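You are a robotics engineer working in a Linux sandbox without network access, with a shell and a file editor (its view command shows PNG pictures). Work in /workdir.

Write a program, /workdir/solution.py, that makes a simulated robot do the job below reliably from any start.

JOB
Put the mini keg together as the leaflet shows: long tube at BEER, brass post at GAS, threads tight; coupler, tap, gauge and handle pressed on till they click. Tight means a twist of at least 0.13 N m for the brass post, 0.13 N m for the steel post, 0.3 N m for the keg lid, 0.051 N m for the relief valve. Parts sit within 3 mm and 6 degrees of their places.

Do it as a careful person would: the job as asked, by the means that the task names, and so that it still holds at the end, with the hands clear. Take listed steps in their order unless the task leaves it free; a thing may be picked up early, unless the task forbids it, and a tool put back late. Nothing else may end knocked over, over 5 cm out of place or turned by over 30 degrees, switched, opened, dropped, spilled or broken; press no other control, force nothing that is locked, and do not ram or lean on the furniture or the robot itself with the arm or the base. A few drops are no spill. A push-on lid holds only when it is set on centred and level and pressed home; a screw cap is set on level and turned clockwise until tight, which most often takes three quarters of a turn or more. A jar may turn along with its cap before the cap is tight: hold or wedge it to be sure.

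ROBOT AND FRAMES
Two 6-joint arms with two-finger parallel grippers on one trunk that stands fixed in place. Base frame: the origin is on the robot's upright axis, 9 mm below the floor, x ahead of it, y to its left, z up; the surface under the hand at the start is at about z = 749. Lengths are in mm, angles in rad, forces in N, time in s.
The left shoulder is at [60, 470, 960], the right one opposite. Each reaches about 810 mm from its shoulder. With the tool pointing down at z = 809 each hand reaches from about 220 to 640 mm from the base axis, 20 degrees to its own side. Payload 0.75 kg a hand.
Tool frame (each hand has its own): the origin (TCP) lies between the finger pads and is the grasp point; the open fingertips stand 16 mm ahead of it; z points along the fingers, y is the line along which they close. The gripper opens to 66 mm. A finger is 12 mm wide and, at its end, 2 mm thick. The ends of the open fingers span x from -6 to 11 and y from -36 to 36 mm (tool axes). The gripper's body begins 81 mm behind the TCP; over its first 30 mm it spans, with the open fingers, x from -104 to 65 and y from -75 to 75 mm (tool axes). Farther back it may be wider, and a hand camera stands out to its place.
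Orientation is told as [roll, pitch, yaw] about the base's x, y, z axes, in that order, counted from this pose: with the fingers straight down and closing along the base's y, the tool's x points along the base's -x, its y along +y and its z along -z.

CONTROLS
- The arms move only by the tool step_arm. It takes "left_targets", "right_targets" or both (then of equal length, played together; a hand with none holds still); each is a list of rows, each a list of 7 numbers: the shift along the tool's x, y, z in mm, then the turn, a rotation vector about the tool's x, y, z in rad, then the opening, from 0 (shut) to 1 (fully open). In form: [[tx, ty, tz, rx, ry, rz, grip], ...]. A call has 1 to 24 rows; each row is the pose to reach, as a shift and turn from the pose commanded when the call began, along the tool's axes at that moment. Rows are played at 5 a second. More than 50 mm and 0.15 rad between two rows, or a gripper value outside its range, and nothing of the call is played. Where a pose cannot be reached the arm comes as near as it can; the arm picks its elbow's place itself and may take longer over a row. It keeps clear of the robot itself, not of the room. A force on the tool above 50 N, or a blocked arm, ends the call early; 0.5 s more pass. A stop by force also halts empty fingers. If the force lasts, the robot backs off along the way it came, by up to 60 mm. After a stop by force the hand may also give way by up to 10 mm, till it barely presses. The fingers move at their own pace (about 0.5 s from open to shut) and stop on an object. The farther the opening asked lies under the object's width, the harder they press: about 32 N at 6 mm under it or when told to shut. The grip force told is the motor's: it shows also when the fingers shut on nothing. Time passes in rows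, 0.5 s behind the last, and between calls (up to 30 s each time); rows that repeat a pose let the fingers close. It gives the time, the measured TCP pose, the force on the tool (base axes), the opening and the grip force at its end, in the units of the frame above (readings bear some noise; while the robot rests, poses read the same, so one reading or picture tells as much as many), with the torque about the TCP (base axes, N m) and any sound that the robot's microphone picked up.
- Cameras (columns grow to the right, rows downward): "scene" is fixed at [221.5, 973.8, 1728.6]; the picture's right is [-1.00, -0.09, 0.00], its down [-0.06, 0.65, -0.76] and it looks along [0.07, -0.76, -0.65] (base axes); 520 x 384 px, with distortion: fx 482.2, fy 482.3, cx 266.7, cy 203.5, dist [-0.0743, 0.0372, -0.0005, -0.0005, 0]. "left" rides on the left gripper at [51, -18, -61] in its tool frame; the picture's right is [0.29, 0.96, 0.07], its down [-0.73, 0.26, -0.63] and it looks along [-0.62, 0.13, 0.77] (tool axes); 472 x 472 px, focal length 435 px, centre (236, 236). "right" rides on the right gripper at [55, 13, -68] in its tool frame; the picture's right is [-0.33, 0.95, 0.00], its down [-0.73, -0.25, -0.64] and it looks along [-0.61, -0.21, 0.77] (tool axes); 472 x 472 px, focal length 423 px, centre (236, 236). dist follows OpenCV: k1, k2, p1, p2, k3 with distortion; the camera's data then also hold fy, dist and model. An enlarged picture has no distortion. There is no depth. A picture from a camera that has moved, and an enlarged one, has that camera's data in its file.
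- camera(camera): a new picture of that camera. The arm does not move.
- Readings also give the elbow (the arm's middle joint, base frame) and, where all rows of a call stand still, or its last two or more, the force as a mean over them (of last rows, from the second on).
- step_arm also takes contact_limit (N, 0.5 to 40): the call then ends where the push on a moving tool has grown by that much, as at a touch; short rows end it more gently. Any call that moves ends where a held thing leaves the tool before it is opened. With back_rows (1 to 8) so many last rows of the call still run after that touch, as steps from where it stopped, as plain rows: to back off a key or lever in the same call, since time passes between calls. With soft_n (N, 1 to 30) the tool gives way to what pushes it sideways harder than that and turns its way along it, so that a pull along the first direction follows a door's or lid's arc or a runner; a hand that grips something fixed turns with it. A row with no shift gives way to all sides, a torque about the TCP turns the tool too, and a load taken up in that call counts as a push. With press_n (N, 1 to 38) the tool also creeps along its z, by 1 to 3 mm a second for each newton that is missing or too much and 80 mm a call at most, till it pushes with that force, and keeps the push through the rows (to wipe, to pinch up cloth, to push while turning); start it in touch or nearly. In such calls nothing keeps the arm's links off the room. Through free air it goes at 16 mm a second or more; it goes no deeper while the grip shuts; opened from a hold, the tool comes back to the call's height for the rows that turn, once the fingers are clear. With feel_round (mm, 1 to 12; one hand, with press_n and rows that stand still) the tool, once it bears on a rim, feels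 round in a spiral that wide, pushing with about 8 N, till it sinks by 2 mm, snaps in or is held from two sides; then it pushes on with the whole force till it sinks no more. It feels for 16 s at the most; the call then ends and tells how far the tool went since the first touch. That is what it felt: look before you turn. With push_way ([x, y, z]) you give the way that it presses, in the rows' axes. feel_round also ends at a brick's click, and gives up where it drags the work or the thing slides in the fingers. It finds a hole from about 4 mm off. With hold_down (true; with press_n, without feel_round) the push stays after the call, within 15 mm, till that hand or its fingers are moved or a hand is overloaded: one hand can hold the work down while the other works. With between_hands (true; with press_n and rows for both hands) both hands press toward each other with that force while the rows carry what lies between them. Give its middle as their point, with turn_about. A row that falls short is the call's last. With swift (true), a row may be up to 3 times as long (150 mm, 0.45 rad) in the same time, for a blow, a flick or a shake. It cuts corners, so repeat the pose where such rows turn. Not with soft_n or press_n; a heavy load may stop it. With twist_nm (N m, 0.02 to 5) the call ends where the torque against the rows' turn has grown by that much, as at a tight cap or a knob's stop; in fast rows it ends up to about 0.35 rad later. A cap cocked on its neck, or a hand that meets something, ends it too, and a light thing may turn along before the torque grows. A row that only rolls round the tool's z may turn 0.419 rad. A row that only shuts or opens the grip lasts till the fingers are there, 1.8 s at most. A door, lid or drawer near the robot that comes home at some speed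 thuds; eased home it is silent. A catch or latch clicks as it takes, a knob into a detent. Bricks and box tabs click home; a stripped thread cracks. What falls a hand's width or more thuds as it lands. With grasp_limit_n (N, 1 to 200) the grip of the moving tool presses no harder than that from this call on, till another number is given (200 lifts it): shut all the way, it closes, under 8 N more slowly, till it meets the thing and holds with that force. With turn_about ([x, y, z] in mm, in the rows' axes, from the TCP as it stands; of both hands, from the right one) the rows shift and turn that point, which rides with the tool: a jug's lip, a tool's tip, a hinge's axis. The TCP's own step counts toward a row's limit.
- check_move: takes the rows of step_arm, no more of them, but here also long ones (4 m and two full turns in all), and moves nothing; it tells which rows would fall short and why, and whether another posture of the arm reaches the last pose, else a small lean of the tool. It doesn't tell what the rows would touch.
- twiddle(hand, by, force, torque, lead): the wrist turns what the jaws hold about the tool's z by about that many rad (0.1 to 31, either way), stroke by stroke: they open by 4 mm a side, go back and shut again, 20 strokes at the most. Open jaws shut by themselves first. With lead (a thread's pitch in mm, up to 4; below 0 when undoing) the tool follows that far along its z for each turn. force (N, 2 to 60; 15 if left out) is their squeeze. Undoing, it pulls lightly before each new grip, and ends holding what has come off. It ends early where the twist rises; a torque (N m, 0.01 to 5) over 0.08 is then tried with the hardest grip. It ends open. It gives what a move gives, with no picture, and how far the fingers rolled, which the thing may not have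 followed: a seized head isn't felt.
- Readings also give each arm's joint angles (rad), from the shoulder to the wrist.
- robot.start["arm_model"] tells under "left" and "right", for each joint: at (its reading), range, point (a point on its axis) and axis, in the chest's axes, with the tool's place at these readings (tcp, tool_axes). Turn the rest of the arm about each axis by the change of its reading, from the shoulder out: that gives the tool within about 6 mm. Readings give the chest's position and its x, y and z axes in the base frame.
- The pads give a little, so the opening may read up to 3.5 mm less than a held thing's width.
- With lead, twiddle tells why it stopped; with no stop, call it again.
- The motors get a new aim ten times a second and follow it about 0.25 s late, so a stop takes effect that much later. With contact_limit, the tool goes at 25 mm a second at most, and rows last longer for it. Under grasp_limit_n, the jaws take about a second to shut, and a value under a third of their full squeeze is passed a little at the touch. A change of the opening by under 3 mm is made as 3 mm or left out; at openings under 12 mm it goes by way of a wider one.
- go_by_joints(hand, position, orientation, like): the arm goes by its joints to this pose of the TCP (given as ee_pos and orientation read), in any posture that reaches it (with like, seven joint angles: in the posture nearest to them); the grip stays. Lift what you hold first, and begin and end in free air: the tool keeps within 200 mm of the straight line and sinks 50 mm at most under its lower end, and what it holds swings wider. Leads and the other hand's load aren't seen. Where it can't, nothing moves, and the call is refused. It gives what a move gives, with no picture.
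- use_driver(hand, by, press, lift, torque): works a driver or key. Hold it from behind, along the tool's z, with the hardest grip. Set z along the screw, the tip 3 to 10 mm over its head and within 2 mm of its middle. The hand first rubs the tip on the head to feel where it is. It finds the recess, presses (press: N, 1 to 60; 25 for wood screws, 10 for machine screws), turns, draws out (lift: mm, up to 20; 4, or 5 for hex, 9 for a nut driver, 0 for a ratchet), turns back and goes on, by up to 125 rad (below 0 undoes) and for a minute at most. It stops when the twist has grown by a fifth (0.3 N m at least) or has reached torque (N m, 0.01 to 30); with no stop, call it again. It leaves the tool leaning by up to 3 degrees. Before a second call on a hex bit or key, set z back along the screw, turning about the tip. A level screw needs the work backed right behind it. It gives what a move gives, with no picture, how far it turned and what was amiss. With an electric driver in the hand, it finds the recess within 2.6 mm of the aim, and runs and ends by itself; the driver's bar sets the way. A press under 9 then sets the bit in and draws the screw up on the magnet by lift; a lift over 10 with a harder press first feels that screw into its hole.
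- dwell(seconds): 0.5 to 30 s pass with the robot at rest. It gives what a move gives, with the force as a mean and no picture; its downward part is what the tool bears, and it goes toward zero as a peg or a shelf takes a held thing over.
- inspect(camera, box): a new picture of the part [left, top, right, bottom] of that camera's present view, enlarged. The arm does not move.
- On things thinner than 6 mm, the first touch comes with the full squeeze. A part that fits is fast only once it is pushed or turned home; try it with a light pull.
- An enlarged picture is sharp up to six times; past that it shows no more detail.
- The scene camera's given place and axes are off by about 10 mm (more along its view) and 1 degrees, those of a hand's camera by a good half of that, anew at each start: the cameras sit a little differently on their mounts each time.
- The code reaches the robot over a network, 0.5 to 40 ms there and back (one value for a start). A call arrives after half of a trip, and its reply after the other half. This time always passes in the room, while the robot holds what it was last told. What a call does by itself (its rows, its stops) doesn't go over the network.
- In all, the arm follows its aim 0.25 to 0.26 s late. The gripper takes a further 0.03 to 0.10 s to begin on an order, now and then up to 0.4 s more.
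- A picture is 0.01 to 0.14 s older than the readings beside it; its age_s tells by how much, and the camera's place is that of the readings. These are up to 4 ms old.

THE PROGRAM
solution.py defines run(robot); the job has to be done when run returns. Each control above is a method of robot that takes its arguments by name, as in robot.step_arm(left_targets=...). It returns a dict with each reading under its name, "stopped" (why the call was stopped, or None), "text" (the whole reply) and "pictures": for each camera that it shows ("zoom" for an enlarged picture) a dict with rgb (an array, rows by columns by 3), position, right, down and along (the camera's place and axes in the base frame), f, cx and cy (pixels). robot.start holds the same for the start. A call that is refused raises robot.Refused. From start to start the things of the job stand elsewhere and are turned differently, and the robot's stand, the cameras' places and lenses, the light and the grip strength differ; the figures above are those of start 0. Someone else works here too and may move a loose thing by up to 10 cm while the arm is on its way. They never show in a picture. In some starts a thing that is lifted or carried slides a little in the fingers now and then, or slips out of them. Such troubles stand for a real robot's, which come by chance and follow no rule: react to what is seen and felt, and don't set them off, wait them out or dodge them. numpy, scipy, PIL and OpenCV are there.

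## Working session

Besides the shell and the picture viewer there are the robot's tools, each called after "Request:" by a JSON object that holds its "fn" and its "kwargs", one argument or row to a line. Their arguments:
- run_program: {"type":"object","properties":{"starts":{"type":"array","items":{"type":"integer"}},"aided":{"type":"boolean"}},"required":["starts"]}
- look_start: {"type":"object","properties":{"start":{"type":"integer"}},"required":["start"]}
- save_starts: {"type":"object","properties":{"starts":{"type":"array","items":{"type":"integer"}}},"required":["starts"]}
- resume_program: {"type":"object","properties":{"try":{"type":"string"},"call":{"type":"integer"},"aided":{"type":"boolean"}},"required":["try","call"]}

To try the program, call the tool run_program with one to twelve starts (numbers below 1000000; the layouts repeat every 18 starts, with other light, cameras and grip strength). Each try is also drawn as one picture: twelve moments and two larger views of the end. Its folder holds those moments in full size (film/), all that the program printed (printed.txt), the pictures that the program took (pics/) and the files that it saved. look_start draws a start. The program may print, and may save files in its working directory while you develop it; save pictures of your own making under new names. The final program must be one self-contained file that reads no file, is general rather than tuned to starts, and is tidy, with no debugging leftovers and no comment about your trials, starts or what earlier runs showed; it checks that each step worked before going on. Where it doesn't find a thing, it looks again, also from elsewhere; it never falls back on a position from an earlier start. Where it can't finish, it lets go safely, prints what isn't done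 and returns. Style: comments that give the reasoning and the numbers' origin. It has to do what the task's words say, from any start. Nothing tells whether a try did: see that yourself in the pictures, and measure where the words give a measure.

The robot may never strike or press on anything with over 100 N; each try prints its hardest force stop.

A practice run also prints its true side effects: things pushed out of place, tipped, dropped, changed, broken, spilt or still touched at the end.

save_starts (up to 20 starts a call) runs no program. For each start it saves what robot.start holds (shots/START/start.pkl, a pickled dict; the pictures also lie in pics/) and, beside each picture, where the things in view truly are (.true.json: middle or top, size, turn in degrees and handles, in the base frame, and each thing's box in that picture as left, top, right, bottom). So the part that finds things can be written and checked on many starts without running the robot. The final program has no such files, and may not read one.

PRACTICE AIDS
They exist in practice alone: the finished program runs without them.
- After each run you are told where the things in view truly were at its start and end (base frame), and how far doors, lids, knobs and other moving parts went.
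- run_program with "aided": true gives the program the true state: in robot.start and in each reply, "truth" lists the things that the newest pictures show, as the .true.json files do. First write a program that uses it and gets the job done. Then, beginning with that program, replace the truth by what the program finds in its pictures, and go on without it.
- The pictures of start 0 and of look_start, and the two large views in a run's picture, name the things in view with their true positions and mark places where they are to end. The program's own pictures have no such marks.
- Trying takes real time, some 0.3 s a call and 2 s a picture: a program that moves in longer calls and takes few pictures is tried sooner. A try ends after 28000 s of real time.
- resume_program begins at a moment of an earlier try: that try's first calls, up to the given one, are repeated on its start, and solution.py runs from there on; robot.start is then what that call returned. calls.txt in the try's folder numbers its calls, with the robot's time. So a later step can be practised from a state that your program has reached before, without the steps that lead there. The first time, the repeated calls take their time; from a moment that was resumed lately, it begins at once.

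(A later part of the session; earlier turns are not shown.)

View /tmp/m0.png

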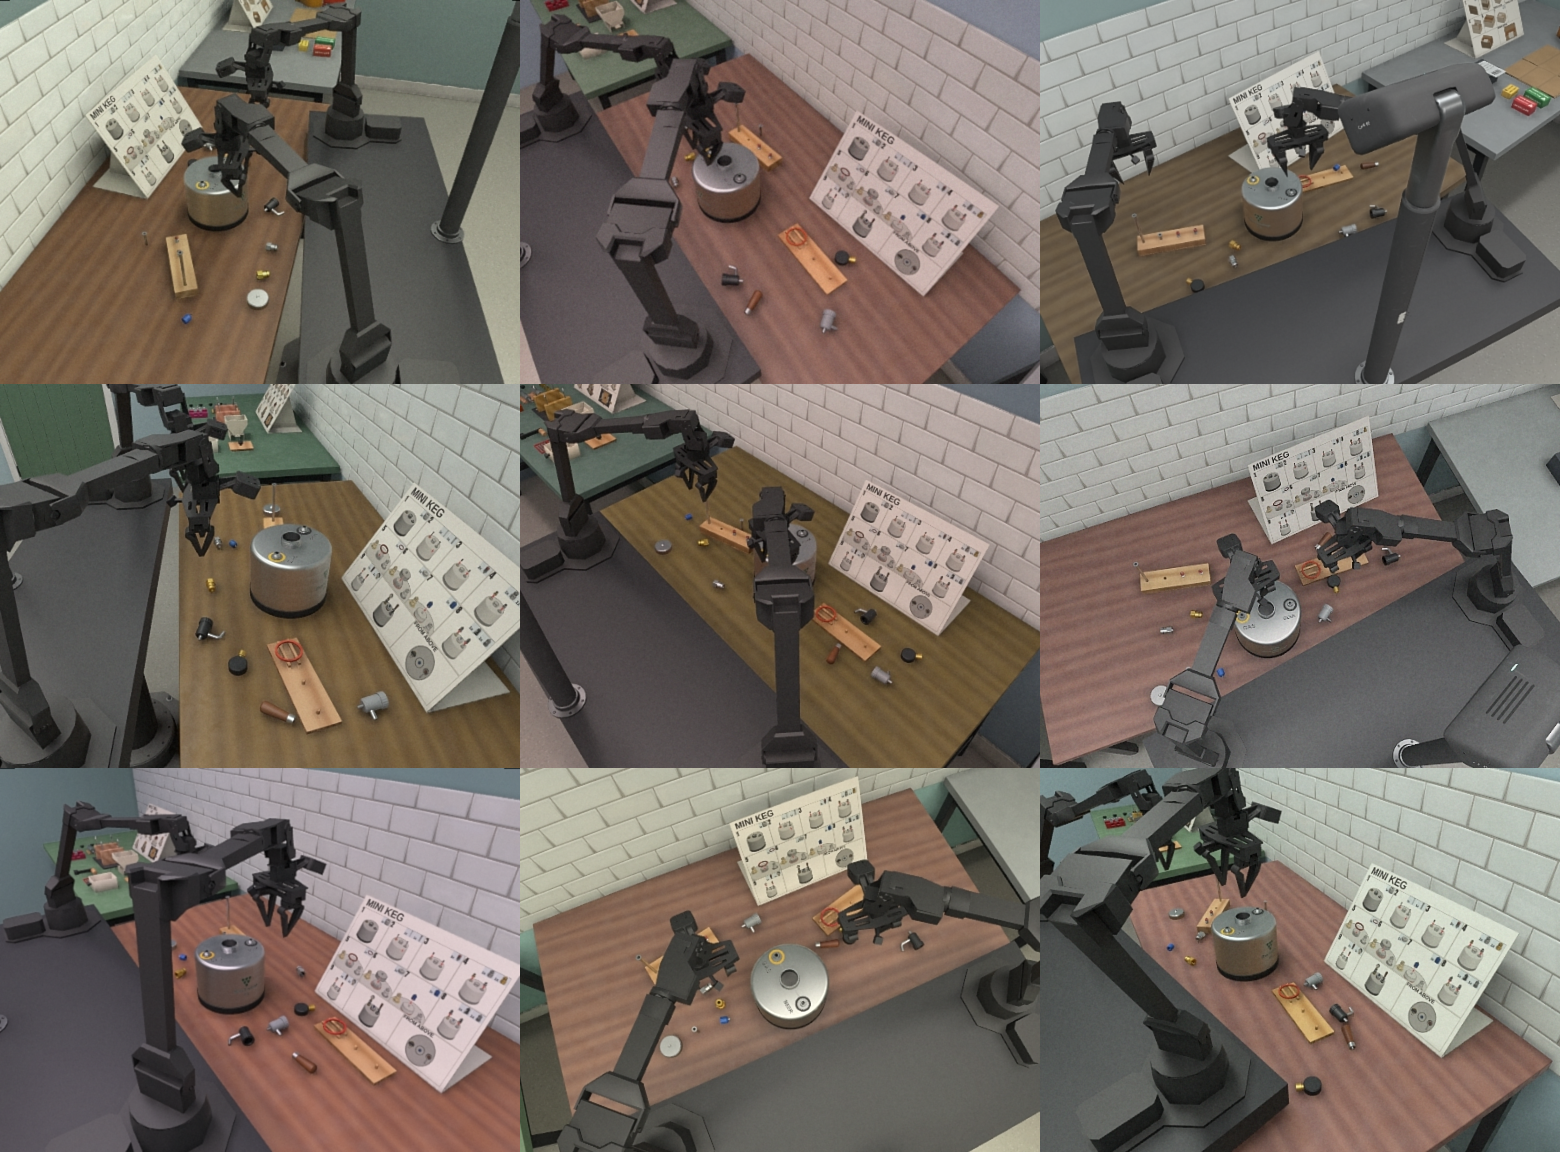

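```bash
cd /workdir; cat > tools/lay2.py <<'E'
import json,pickle,numpy as np,cv2,collections
A=collections.defaultdict(list)
for s in range(18):
    T={}
    for c in ('scene','left','right'):
        for t in json.load(open(f'shots/{s}/pics/000_{c}.true.json'))['things']:
            T[(t['name'],tuple(t['centre']))]=t
    for k,t in T.items(): A[t['name']].append((s,t))
for n,l in sorted(A.items()):
    print(n,len(l),'tilts',sorted(set(t['tilt'] for s,t in l)),'size',np.min([t['size'] for s,t in l],0),np.max([t['size'] for s,t in l],0))
    print('   ',' '.join('%d:(%d,%d)'%(s,t['centre'][0],t['centre'][1]) for s,t in l))
    dl=[np.hypot(t['centre'][0]-60,t['centre'][1]-470) for s,t in l]; dr=[np.hypot(t['centre'][0]-60,t['centre'][1]+470) for s,t in l]
    print('    dL',np.round(dl).astype(int).tolist(),'\n    dR',np.round(dr).astype(int).tolist())
print([ (s,t['foot_top_z'],t['size'][0],t['yaw']) for s,t in A['mini keg']])
E
python3 tools/lay2.py
```

```text
beer tap 18 tilts [94] size [31. 63. 54.] [35. 71. 61.]
    0:(270,-129) 1:(266,-339) 2:(296,-329) 3:(320,-139) 4:(581,-227) 5:(337,-323) 6:(316,-262) 7:(317,-358) 8:(462,-497) 9:(384,-251) 10:(491,-304) 11:(331,-250) 12:(418,-464) 13:(323,-320) 14:(394,-278) 15:(306,-80) 16:(557,-360) 17:(391,-204)
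    dL [635, 835, 833, 662, 870, 840, 775, 867, 1047, 790, 886, 769, 1000, 833, 819, 603, 967, 751] 
    dR [400, 244, 275, 421, 575, 314, 330, 280, 403, 391, 462, 349, 358, 303, 385, 461, 509, 425]
brass post 18 tilts [0, 90] size [21. 24. 32.] [24. 27. 36.]
    0:(279,132) 1:(378,120) 2:(351,130) 3:(322,40) 4:(400,331) 5:(459,320) 6:(310,89) 7:(372,235) 8:(297,-19) 9:(427,120) 10:(294,98) 11:(424,183) 12:(440,415) 13:(470,130) 14:(301,129) 15:(437,374) 16:(347,156) 17:(409,42)
    dL [403, 473, 448, 504, 367, 426, 456, 391, 543, 507, 439, 464, 384, 533, 418, 389, 425, 552] 
    dR [641, 670, 667, 573, 870, 885, 612, 771, 509, 695, 614, 748, 963, 727, 646, 924, 689, 620]
drying board 12 tilts [0] size [210.  67.  19.] [235.  75.  21.]
    0:(438,-436) 2:(501,-235) 3:(514,-292) 4:(489,-228) 5:(401,-139) 6:(533,-444) 7:(505,-244) 8:(393,-408) 11:(565,-260) 12:(502,-332) 15:(431,-302) 16:(443,-354)
    dL [982, 832, 887, 819, 698, 1029, 841, 939, 888, 916, 857, 909] 
    dR [380, 500, 488, 493, 475, 474, 499, 339, 547, 463, 407, 400]
gas coupler 18 tilts [93] size [31. 44. 54.] [35. 50. 61.]
    0:(519,-444) 1:(390,-596) 2:(253,-197) 3:(644,-375) 4:(458,-403) 5:(258,-29) 6:(416,-289) 7:(567,59) 8:(489,-357) 9:(359,112) 10:(343,-303) 11:(433,-196) 12:(614,5) 13:(404,-179) 14:(475,-228) 15:(323,53) 16:(327,-268) 17:(605,-160)
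    dL [1023, 1116, 694, 1027, 959, 537, 838, 653, 932, 466, 823, 763, 723, 735, 812, 493, 785, 833] 
    dR [460, 353, 334, 592, 404, 483, 399, 733, 444, 654, 329, 463, 730, 451, 480, 585, 335, 627]
keg lid 17 tilts [0] size [55. 55. 24.] [63. 63. 27.]
    0:(285,212) 1:(420,279) 3:(539,455) 4:(289,404) 5:(283,521) 6:(345,282) 7:(316,408) 8:(410,276) 9:(411,425) 10:(331,321) 11:(545,205) 12:(316,194) 13:(366,159) 14:(373,434) 15:(283,402) 16:(258,311) 17:(204,123)
    dL [342, 408, 479, 238, 229, 341, 263, 400, 354, 309, 553, 376, 436, 315, 233, 254, 376] 
    dR [718, 831, 1042, 904, 1016, 804, 915, 824, 961, 836, 831, 712, 699, 957, 900, 806, 610]
lid seal 18 tilts [0] size [55. 55.  5.] [63. 63.  5.]
    0:(447,-370) 1:(477,-346) 2:(506,-168) 3:(497,-219) 4:(486,-159) 5:(413,-66) 6:(537,-373) 7:(486,-172) 8:(411,-343) 9:(522,-236) 10:(561,-157) 11:(569,-192) 12:(501,-263) 13:(508,-264) 14:(607,-226) 15:(408,-233) 16:(450,-287) 17:(587,-281)
    dL [925, 916, 778, 816, 760, 642, 969, 770, 886, 844, 803, 835, 855, 860, 885, 784, 852, 917] 
    dR [400, 435, 539, 504, 527, 536, 487, 520, 373, 518, 591, 580, 487, 493, 599, 421, 431, 560]
long dip tube 18 tilts [0] size [ 13.  13. 143.] [ 15.  15. 162.]
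    0:(471,200) 1:(574,113) 2:(467,380) 3:(530,340) 4:(463,382) 5:(630,409) 6:(571,241) 7:(535,376) 8:(562,210) 9:(538,304) 10:(434,428) 11:(674,333) 12:(443,293) 13:(537,299) 14:(549,382) 15:(513,424) 16:(481,325) 17:(336,295)
    dL [492, 626, 417, 488, 412, 573, 560, 484, 565, 506, 376, 629, 422, 507, 497, 455, 445, 327] 
    dR [786, 777, 942, 936, 943, 1048, 876, 970, 845, 910, 973, 1011, 854, 905, 982, 1002, 900, 813]
mini keg 18 tilts [0] size [183. 183. 161.] [208. 208. 182.]
    0:(440,-117) 1:(402,-98) 2:(411,-19) 3:(530,7) 4:(507,41) 5:(319,143) 6:(397,-79) 7:(319,37) 8:(425,-139) 9:(515,-3) 10:(551,38) 11:(480,-27) 12:(384,-101) 13:(500,-13) 14:(474,-4) 15:(473,62) 16:(439,-92) 17:(486,-59)
    dL [699, 663, 602, 660, 620, 417, 644, 505, 710, 656, 654, 651, 657, 653, 629, 581, 678, 679] 
    dR [519, 505, 571, 670, 679, 665, 516, 569, 493, 652, 707, 610, 491, 634, 623, 673, 535, 592]
poppet 32 tilts [0] size [11. 11. 26.] [12. 12. 29.]
    0:(507,101) 0:(525,52) 1:(585,1) 1:(591,-55) 3:(523,223) 3:(520,164) 4:(493,278) 4:(508,226) 5:(590,301) 5:(570,248) 6:(565,129) 6:(562,73) 7:(557,260) 7:(568,203) 8:(480,142) 8:(439,107) 9:(516,197) 9:(505,144) 10:(475,321) 10:(495,268) 12:(461,186) 12:(470,132) 13:(546,193) 13:(550,141) 14:(529,264) 14:(519,205) 15:(513,311) 15:(513,254) 16:(485,219) 16:(488,166) 17:(378,196) 17:(399,146)
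    dL [580, 625, 704, 747, 525, 552, 474, 510, 556, 556, 609, 640, 540, 574, 533, 525, 531, 552, 441, 480, 491, 531, 559, 590, 512, 530, 480, 502, 494, 525, 420, 469] 
    dR [725, 699, 705, 674, 833, 783, 864, 828, 936, 881, 783, 739, 883, 843, 742, 690, 808, 758, 893, 857, 769, 728, 822, 783, 871, 816, 903, 854, 810, 767, 738, 703]
pressure gauge 18 tilts [90] size [38. 17. 54.] [43. 19. 61.]
    0:(558,-328) 1:(549,-478) 2:(270,281) 3:(384,-234) 4:(565,-409) 5:(338,-110) 6:(526,-263) 7:(415,-196) 8:(246,-586) 9:(290,-74) 10:(355,-193) 11:(484,-280) 12:(577,-267) 13:(566,-160) 14:(381,-363) 15:(449,-339) 16:(249,-250) 17:(475,-360)
    dL [941, 1067, 283, 775, 1014, 643, 869, 755, 1072, 591, 726, 862, 900, 808, 893, 898, 744, 928] 
    dR [518, 489, 780, 401, 509, 455, 510, 448, 219, 458, 405, 465, 555, 593, 338, 410, 290, 429]
relief valve 15 tilts [90] size [18. 18. 25.] [21. 21. 28.]
    0:(448,286) 1:(406,55) 2:(521,-306) 3:(394,242) 4:(437,480) 5:(256,336) 6:(354,178) 7:(324,239) 8:(292,93) 9:(294,35) 10:(355,242) 12:(357,100) 13:(318,-1) 14:(415,152) 17:(602,85)
    dL [429, 540, 903, 404, 377, 237, 414, 351, 443, 494, 373, 474, 537, 477, 665] 
    dR [850, 629, 489, 786, 1022, 829, 712, 757, 609, 557, 771, 643, 535, 716, 776]
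short gas tube 18 tilts [0] size [13. 13. 45.] [15. 15. 51.]
    0:(617,46) 1:(643,76) 2:(456,328) 3:(607,233) 4:(546,306) 5:(305,414) 6:(527,195) 7:(326,323) 8:(660,63) 9:(732,255) 10:(654,258) 11:(420,235) 12:(558,210) 13:(559,367) 14:(696,150) 15:(631,314) 16:(624,132) 17:(453,254)
    dL [700, 704, 421, 596, 513, 251, 542, 304, 725, 706, 631, 430, 562, 510, 712, 592, 658, 448] 
    dR [759, 799, 891, 891, 916, 917, 813, 836, 803, 989, 940, 792, 843, 974, 888, 970, 825, 824]
steel post 18 tilts [0, 90] size [21. 24. 32.] [24. 27. 36.]
    0:(264,30) 1:(285,48) 2:(297,156) 3:(344,253) 4:(326,141) 5:(457,424) 6:(635,-108) 7:(432,257) 8:(389,76) 9:(379,181) 10:(409,164) 11:(530,343) 12:(303,91) 13:(444,244) 14:(341,238) 15:(320,127) 16:(453,100) 17:(358,88)
    dL [485, 478, 393, 357, 423, 400, 815, 429, 513, 430, 464, 487, 450, 446, 364, 430, 540, 484] 
    dR [540, 565, 669, 777, 666, 978, 679, 817, 637, 725, 724, 939, 611, 811, 762, 651, 692, 633]
tap handle 18 tilts [86, 87] size [23. 23. 63.] [26. 26. 71.]
    0:(384,-333) 1:(266,-436) 2:(490,-418) 3:(452,-369) 4:(411,-267) 5:(485,-157) 6:(399,-420) 7:(413,-127) 8:(409,-556) 9:(368,-328) 10:(400,-83) 11:(381,-338) 12:(428,-367) 13:(606,-289) 14:(632,-115) 15:(534,-100) 16:(406,-518) 17:(493,-314)
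    dL [866, 929, 987, 926, 816, 757, 952, 694, 1084, 855, 649, 869, 914, 935, 818, 741, 1047, 896] 
    dR [352, 209, 433, 405, 405, 528, 343, 492, 359, 339, 515, 347, 382, 575, 673, 601, 349, 460]
tube rack 15 tilts [0] size [201.  57.  29.] [227.  65.  32.]
    0:(499,124) 1:(583,26) 2:(450,300) 3:(525,250) 4:(486,302) 6:(566,154) 7:(552,287) 8:(499,157) 9:(521,222) 12:(457,210) 13:(544,217) 14:(533,291) 15:(513,337) 16:(484,243) 17:(369,218)
    dL [559, 686, 425, 514, 458, 597, 525, 539, 523, 475, 546, 506, 472, 481, 399] 
    dR [739, 721, 863, 857, 882, 803, 903, 765, 831, 787, 840, 896, 925, 830, 754]
[(0, [749.0, 910.0], 183.0, -115.0), (1, [740.0, 913.0], 197.0, -84.0), (2, [732.0, 892.0], 184.0, -140.0), (3, [749.0, 929.0], 205.0, 52.0), (4, [731.0, 896.0], 189.0, -4.0), (5, [737.0, 912.0], 201.0, -105.0), (6, [742.0, 914.0], 196.0, -3.0), (7, [735.0, 914.0], 205.0, -175.0), (8, [733.0, 896.0], 186.0, 12.0), (9, [746.0, 913.0], 191.0, -101.0), (10, [732.0, 906.0], 199.0, -84.0), (11, [731.0, 895.0], 187.0, -145.0), (12, [736.0, 902.0], 190.0, 55.0), (13, [739.0, 900.0], 184.0, -86.0), (14, [732.0, 914.0], 208.0, 145.0), (15, [734.0, 907.0], 197.0, -8.0), (16, [739.0, 902.0], 185.0, 65.0), (17, [734.0, 898.0], 188.0, -70.0)]
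```

```bash
cd /workdir; cat > solution.py <<'E'
import numpy as np, cv2
from scipy.spatial.transform import Rotation as Rot
R0=np.diag([-1.,1,-1])
def run(robot):
    s=robot.start
    print([k for k in dir(robot) if not k.startswith('_')])
    r=robot.go_by_joints(hand='right',position=[420,-250,1060],orientation=[0,-0.3,0.25])
    print(r['text']); print(r.keys())
    r=robot.camera(camera='right'); print(r['text'], r.keys())
    for b in ([0,100,236,336],[118,100,354,336],[0,236,236,472],[118,236,354,472]):
        r=robot.inspect(camera='right',box=b); print(r['text'],{k:(v if k!='rgb' else v.shape) for k,v in r['pictures']['zoom'].items()})
    r=robot.step_arm(right_targets=[[0,0,-10,0,0,0,1]]); print(r['text'],r['pictures'].keys())
    r=robot.check_move(right_targets=[[0,0,-10,0,0,0,1],[-600,0,-10,0,0,0,1]]); print(r)
E
```

```text
(no output)
```

Request:
{"fn": "run_program", "kwargs": {
  "starts": [0],
  "aided": true
}}

```text
start 0: the program ran to its end; ended at 2 s after 8 calls; force stops 0; side effects: none; picture: runs/003_start0/film.png
truly, at the start (base frame, mm): mini keg middle [440.0, -117.0, 830.0], turned -115.0 degrees; short gas tube middle [617.0, 46.0, 772.0], turned -85.0 degrees; poppet middle [507.0, 101.0, 785.0], turned 74.0 degrees; long dip tube middle [471.0, 200.0, 825.0], turned -150.0 degrees; poppet middle [525.0, 52.0, 785.0], turned 25.0 degrees; lid seal middle [447.0, -370.0, 769.0], turned -97.0 degrees; brass post middle [279.0, 132.0, 760.0], turned -163.0 degrees; gas coupler middle [519.0, -444.0, 761.0], turned 103.0 degrees; steel post middle [264.0, 30.0, 760.0], turned 171.0 degrees; beer tap middle [270.0, -129.0, 759.0], turned 132.0 degrees; keg lid middle [285.0, 212.0, 761.0], turned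 82.0 degrees; relief valve middle [448.0, 286.0, 758.0], turned -124.0 degrees; pressure gauge middle [558.0, -328.0, 758.0], turned 26.0 degrees; tap handle middle [384.0, -333.0, 759.0], turned 155.0 degrees; tube rack middle [499.0, 124.0, 764.0], turned -70.0 degrees; drying board middle [438.0, -436.0, 759.0], turned -97.0 degrees
truly, at the end (base frame, mm): mini keg middle [440.0, -117.0, 830.0], turned -115.0 degrees; short gas tube middle [617.0, 46.0, 772.0], turned -85.0 degrees; poppet middle [507.0, 101.0, 785.0], turned 74.0 degrees; long dip tube middle [471.0, 200.0, 825.0], turned -150.0 degrees; poppet middle [525.0, 52.0, 785.0], turned 25.0 degrees; brass post middle [279.0, 132.0, 760.0], turned -163.0 degrees; gas coupler middle [519.0, -444.0, 761.0], turned 103.0 degrees; steel post middle [264.0, 30.0, 760.0], turned 171.0 degrees; beer tap middle [270.0, -129.0, 759.0], turned 132.0 degrees; keg lid middle [285.0, 212.0, 761.0], turned 82.0 degrees; relief valve middle [448.0, 286.0, 758.0], turned -124.0 degrees; pressure gauge middle [558.0, -328.0, 758.0], turned 26.0 degrees; tube rack middle [499.0, 124.0, 764.0], turned -70.0 degrees; mini keg leaflet middle [718.0, -380.0, 887.0], turned -102.0 degrees
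allow a turn about the tool's z of: [2.618, -3.316]
chest position: [0.3, -0.1, 960.0]
chest axes: [[1.0, 0.0, 0.0], [0.0, 1.0, 0.0], [0.0, 0.0, 1.0]] dict_keys([])
{'stopped': None, 'text': 'right hand would fall short: row 2 (row 2: the arm is stretched; short by 455.0 mm and 0.0 rad; no clear posture reaches the last pose from here)', 'right hand would fall short': 'row 2 (row 2: the arm is stretched; short by 455.0 mm and 0.0 rad; no clear posture reaches the last pose from here)', 'truth': [{'name': 'mini keg', 'centre': [440.0, -117.0, 830.0], 'size': [183.0, 183.0, 161.0], 'yaw': -115.0, 'tilt': 0, 'foot_top_z': [749.0, 910.0]}, {'name': 'short gas tube', 'centre': [617.0, 46.0, 772.0], 'size': [13.0, 13.0, 45.0], 'yaw': -85.0, 'tilt': 0, 'foot_top_z': [749.0, 794.0]}, {'name': 'poppet', 'centre': [507.0, 101.0, 785.0], 'size': [11.0, 11.0, 26.0], 'yaw': 74.0, 'tilt': 0, 'foot_top_z': [772.0, 798.0]}, {'name': 'long dip tube', 'centre': [471.0, 200.0, 825.0], 'size': [13.0, 13.0, 143.0], 'yaw': -150.0, 'tilt': 0, 'foot_top_z': [753.0, 896.0]}, {'name': 'poppet', 'centre': [525.0, 52.0, 785.0], 'size': [11.0, 11.0, 26.0], 'yaw': 25.0, 'tilt': 0, 'foot_top_z': [772.0, 798.0]}, {'name': 'brass post', 'centre': [279.0, 132.0, 760.0], 'size': [21.0, 24.0, 32.0], 'yaw': -163.0, 'tilt': 90, 'foot_top_z': [749.0, 770.0]}, {'name': 'gas coupler', 'centre': [519.0, -444.0, 761.0], 'size': [31.0, 44.0, 54.0], 'yaw': 103.0, 'tilt': 93, 'foot_top_z': [739.0, 783.0]}, {'name': 'steel post', 'centre': [264.0, 30.0, 760.0], 'size': [21.0, 24.0, 32.0], 'yaw': 171.0, 'tilt': 90, 'foot_top_z': [749.0, 770.0]}, {'name': 'beer tap', 'centre': [270.0, -129.0, 759.0], 'size': [31.0, 63.0, 54.0], 'yaw': 132.0, 'tilt': 94, 'foot_top_z': [735.0, 783.0]}, {'name': 'keg lid', 'centre': [285.0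, 212.0, 761.0], 'size': [55.0, 55.0, 24.0], 'yaw': 82.0, 'tilt': 0, 'foot_top_z': [749.0, 773.0]}, {'name': 'relief valve', 'centre': [448.0, 286.0, 758.0], 'size': [18.0, 18.0, 25.0], 'yaw': -124.0, 'tilt': 90, 'foot_top_z': [749.0, 767.0]}, {'name': 'pressure gauge', 'centre': [558.0, -328.0, 758.0], 'size': [38.0, 17.0, 54.0], 'yaw': 26.0, 'tilt': 90, 'foot_top_z': [749.0, 766.0]}, {'name': 'tube rack', 'centre': [499.0, 124.0, 764.0], 'size': [201.0, 57.0, 29.0], 'yaw': -70.0, 'tilt': 0, 'foot_top_z': [749.0, 778.0]}, {'name': 'mini keg leaflet', 'centre': [718.0, -380.0, 887.0], 'size': [435.0, 199.0, 275.0], 'yaw': -102.0, 'tilt': 0, 'foot_top_z': [749.0, 1024.0]}], 'pictures': {}}
```

```bash
cd /workdir; ls runs/003_start0 runs/003_start0/*/; cut -c1-700 runs/003_start0/printed.txt | head -70; cat runs/003_start0/calls.txt
```

```text
runs/003_start0:
calls.txt
film
film.png
pics
printed.txt
solution.py

runs/003_start0/film/:
00_0s.png
01_0s.png
02_0s.png
03_0s.png
04_0s.png
05_0s.png
06_2s.png
07_2s.png
08_2s.png
09_2s.png
10_2s.png
11_2s.png

runs/003_start0/pics/:
000_left.json
000_left.png
000_right.json
000_right.png
000_scene.json
000_scene.png
002_right.json
002_right.png
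003_zoom.json
003_zoom.png
004_zoom.json
004_zoom.png
005_zoom.json
005_zoom.png
006_zoom.json
006_zoom.png
['Refused', 'start']
clock: 1.2
left_ee_pos: [340.2, 97.0, 1040.1]
left_orientation: [0.009, 0.01, 0.0]
left_contact_force: [-3.0, 3.8, -3.4]
left_torque: [-0.09, -0.1, 0.0]
left_grip_width: 66.0
left_grasp_force: 0.1
left_joint angles: [0.925, 0.394, 0.0, 1.093, 0.003, 1.669, 0.923]
left_elbow: [162.1, 333.7, 1213.8]
right_ee_pos: [421.2, -246.7, 1044.7]
right_orientation: [-0.012, -0.26, 0.248]
right_contact_force: [5.0, 4.6, 1.1]
right_torque: [-0.03, 0.17, -0.01]
right_grip_width: 66.0
right_grasp_force: 0.0
right_joint angles: [0.602, 0.059, 0.0, 1.571, -0.105, 1.272, 0.374]
right_elbow: [124.1, -425.9, 1256.1]
chest position: [0.3, -0.1, 960.0]
chest axes: [[1.0, 0.0, 0.0], [0.0, 1.0, 0.0], [0.0, 0.0, 1.0]]
dict_keys(['stopped', 'text', 'clock', 'left_ee_pos', 'left_orientation', 'left_contact_force', 'left_torque', 'left_grip_width', 'left_grasp_force', 'left_joint angles', 'left_elbow', 'right_ee_pos', 'right_orientation', 'right_contact_force', 'right_torque', 'right_grip_width', 'right_grasp_force', 'right_joint angles', 'right_elbow', 'chest position', 'chest axes', 'truth', 'pictures'])
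taken dict_keys(['stopped', 'text', 'taken', 'truth', 'pictures'])
2.00 times; it has an f, cx and cy of its own {'position': array([ 349. , -249. , 1095.4]), 'right': array([0.0749, 0.994 , 0.0785]), 'down': array([ 0.5793, -0.1075,  0.808 ]), 'along': array([ 0.8117, -0.0151, -0.5839]), 'f': 845.4, 'cx': 472.0, 'cy': 272.0, 'age_s': 0.05, 'rgb': (472, 472, 3)}
2.00 times; it has an f, cx and cy of its own {'position': array([ 349. , -249.1, 1095.3]), 'right': array([0.0748, 0.9941, 0.0785]), 'down': array([ 0.5791, -0.1074,  0.8081]), 'along': array([ 0.8118, -0.015 , -0.5837]), 'f': 845.4, 'cx': 236.0, 'cy': 272.0, 'age_s': 0.027, 'rgb': (472, 472, 3)}
2.00 times; it has an f, cx and cy of its own {'position': array([ 349.1, -249.1, 1095.3]), 'right': array([0.0746, 0.9941, 0.0785]), 'down': array([ 0.579 , -0.1073,  0.8082]), 'along': array([ 0.8119, -0.0149, -0.5836]), 'f': 845.4, 'cx': 472.0, 'cy': 0.0, 'age_s': 0.037, 'rgb': (472, 472, 3)}
2.00 times; it has an f, cx and cy of its own {'position': array([ 349.1, -249.2, 1095.3]), 'right': array([0.0745, 0.9941, 0.0785]), 'down': array([ 0.5789, -0.1072,  0.8083]), 'along': array([ 0.812 , -0.0148, -0.5835]), 'f': 845.4, 'cx': 236.0, 'cy': 0.0, 'age_s': 0.047, 'rgb': (472, 472, 3)}
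clock: 2.0
left_ee_pos: [340.2, 97.0, 1040.1]
left_orientation: [0.009, 0.01, 0.0]
left_contact_force: [-2.6, 3.3, -2.6]
left_torque: [-0.09, -0.09, -0.02]
left_grip_width: 66.0
left_grasp_force: 0.1
left_joint angles: [0.925, 0.394, 0.0, 1.093, 0.003, 1.669, 0.923]
left_elbow: [162.1, 333.7, 1213.8]
right_ee_pos: [418.6, -250.1, 1049.0]
right_orientation: [-0.018, -0.257, 0.255]
right_contact_force: [0.5, 0.1, -3.3]
right_torque: [0.05, -0.1, 0.03]
right_grip_width: 66.0
right_grasp_force: 0.1
right_joint angles: [0.599, 0.049, 0.0, 1.571, -0.106, 1.288, 0.363]
right_elbow: [121.0, -428.1, 1257.1]
right joints allow a turn about the tool's z of: [2.618, -3.316]
chest position: [0.3, -0.1, 960.0]
chest axes: [[1.0, 0.0, 0.0], [0.0, 1.0, 0.0], [0.0, 0.0, 1.0]] dict_keys([])
{'stopped': None, 'text': 'right hand would fall short: row 2 (row 2: the arm is stretched; short by 455.0 mm and 0.0 rad; no clear posture reaches the last pose from here)', 'right hand would fall short': 'row 2 (row 2: the arm is stretched; short by 455.0 mm and 0.0 rad; no clear posture reaches the last pose from here)', 'truth': [{'name': 'mini keg', 'centre': [440.0, -117.0, 830.0], 'size': [183.0, 183.0, 161.0], 'yaw': -115.0, 'tilt': 0, 'foot_top_z': [749.0, 910.0]}, {'name': 'short gas tube', 'centre': [617.0, 46.0, 772.0], 'size': [13.0, 13.0, 45.0], 'yaw': -85.0, 'tilt': 0, 'foot_top_z': [749.0, 794.0]}, {'name': 'poppet', 'centre': [507.0, 101.0, 785.0], 'size': [11.0, 11.0, 26.0]
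1 1.2 s go_by_joints
2 1.2 s camera
3 1.2 s inspect
4 1.2 s inspect
5 1.2 s inspect
6 1.2 s inspect
7 2.0 s step_arm
8 2.0 s check_move
```

View /workdir/runs/003_start0/film.png

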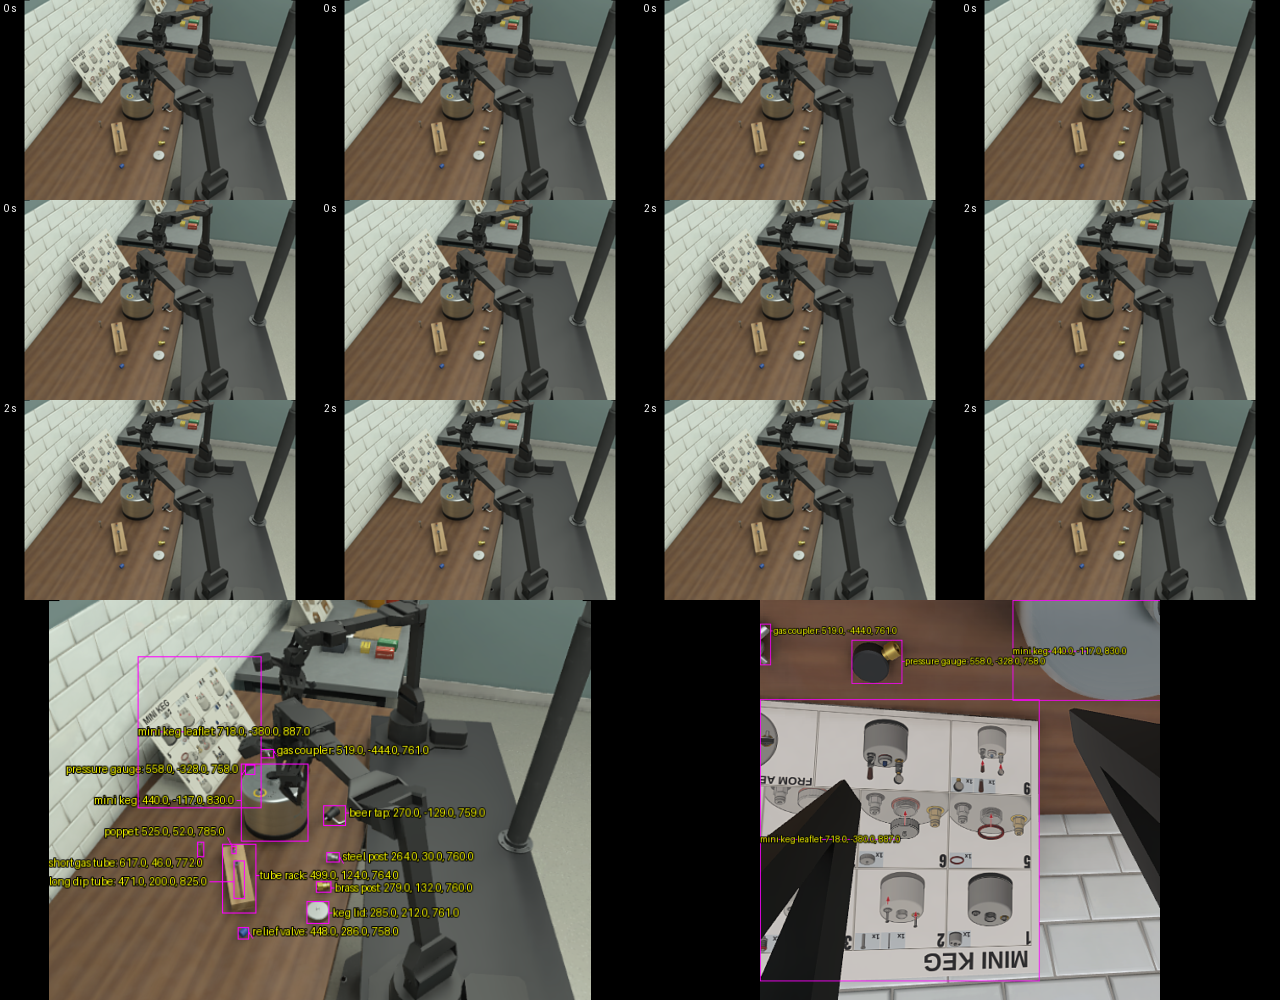

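```bash
cd /workdir; cat > solution.py <<'E'
import numpy as np, cv2
def run(robot):
    k=0
    for y,yaw in ((-250,0.12),(-420,0.12)):
        r=robot.go_by_joints(hand='right',position=[420,y,1060],orientation=[0,-0.45,yaw])
        r=robot.camera(camera='right')
        rows=[]
        for t in (0,120,240):
            row=[]
            for l in (100,220):
                r=robot.inspect(camera='right',box=[l,t,l+120,t+120]); row.append(r['pictures']['zoom']['rgb'])
            r=robot.inspect(camera='right',box=[340,t,460,t+120]); row.append(r['pictures']['zoom']['rgb'])
            rows.append(np.hstack(row))
        cv2.imwrite(f'leaf{k}.png',np.vstack(rows)[::-1,::-1,::-1]); k+=1
E
```

```text
(no output)
```

Request:
{"fn": "run_program", "kwargs": {
  "starts": [0]
}}

```text
start 0: the program ran to its end; ended at 3 s after 22 calls; force stops 0; side effects: none; picture: runs/004_start0/film.png
truly, at the start (base frame, mm): mini keg middle [440.0, -117.0, 830.0], turned -115.0 degrees; short gas tube middle [617.0, 46.0, 772.0], turned -85.0 degrees; poppet middle [507.0, 101.0, 785.0], turned 74.0 degrees; long dip tube middle [471.0, 200.0, 825.0], turned -150.0 degrees; poppet middle [525.0, 52.0, 785.0], turned 25.0 degrees; lid seal middle [447.0, -370.0, 769.0], turned -97.0 degrees; brass post middle [279.0, 132.0, 760.0], turned -163.0 degrees; gas coupler middle [519.0, -444.0, 761.0], turned 103.0 degrees; steel post middle [264.0, 30.0, 760.0], turned 171.0 degrees; beer tap middle [270.0, -129.0, 759.0], turned 132.0 degrees; keg lid middle [285.0, 212.0, 761.0], turned 82.0 degrees; relief valve middle [448.0, 286.0, 758.0], turned -124.0 degrees; pressure gauge middle [558.0, -328.0, 758.0], turned 26.0 degrees; tap handle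 middle [384.0, -333.0, 759.0], turned 155.0 degrees; tube rack middle [499.0, 124.0, 764.0], turned -70.0 degrees; drying board middle [438.0, -436.0, 759.0], turned -97.0 degrees
truly, at the end (base frame, mm): mini keg middle [440.0, -117.0, 830.0], turned -115.0 degrees; short gas tube middle [617.0, 46.0, 772.0], turned -85.0 degrees; poppet middle [507.0, 101.0, 785.0], turned 74.0 degrees; long dip tube middle [471.0, 200.0, 825.0], turned -150.0 degrees; poppet middle [525.0, 52.0, 785.0], turned 25.0 degrees; brass post middle [279.0, 132.0, 760.0], turned -163.0 degrees; gas coupler middle [519.0, -444.0, 761.0], turned 103.0 degrees; steel post middle [264.0, 30.0, 760.0], turned 171.0 degrees; beer tap middle [270.0, -129.0, 759.0], turned 132.0 degrees; keg lid middle [285.0, 212.0, 761.0], turned 82.0 degrees; relief valve middle [448.0, 286.0, 758.0], turned -124.0 degrees; pressure gauge middle [558.0, -328.0, 758.0], turned 26.0 degrees; tube rack middle [499.0, 124.0, 764.0], turned -70.0 degrees; mini keg leaflet middle [718.0, -380.0, 887.0], turned -102.0 degrees
```

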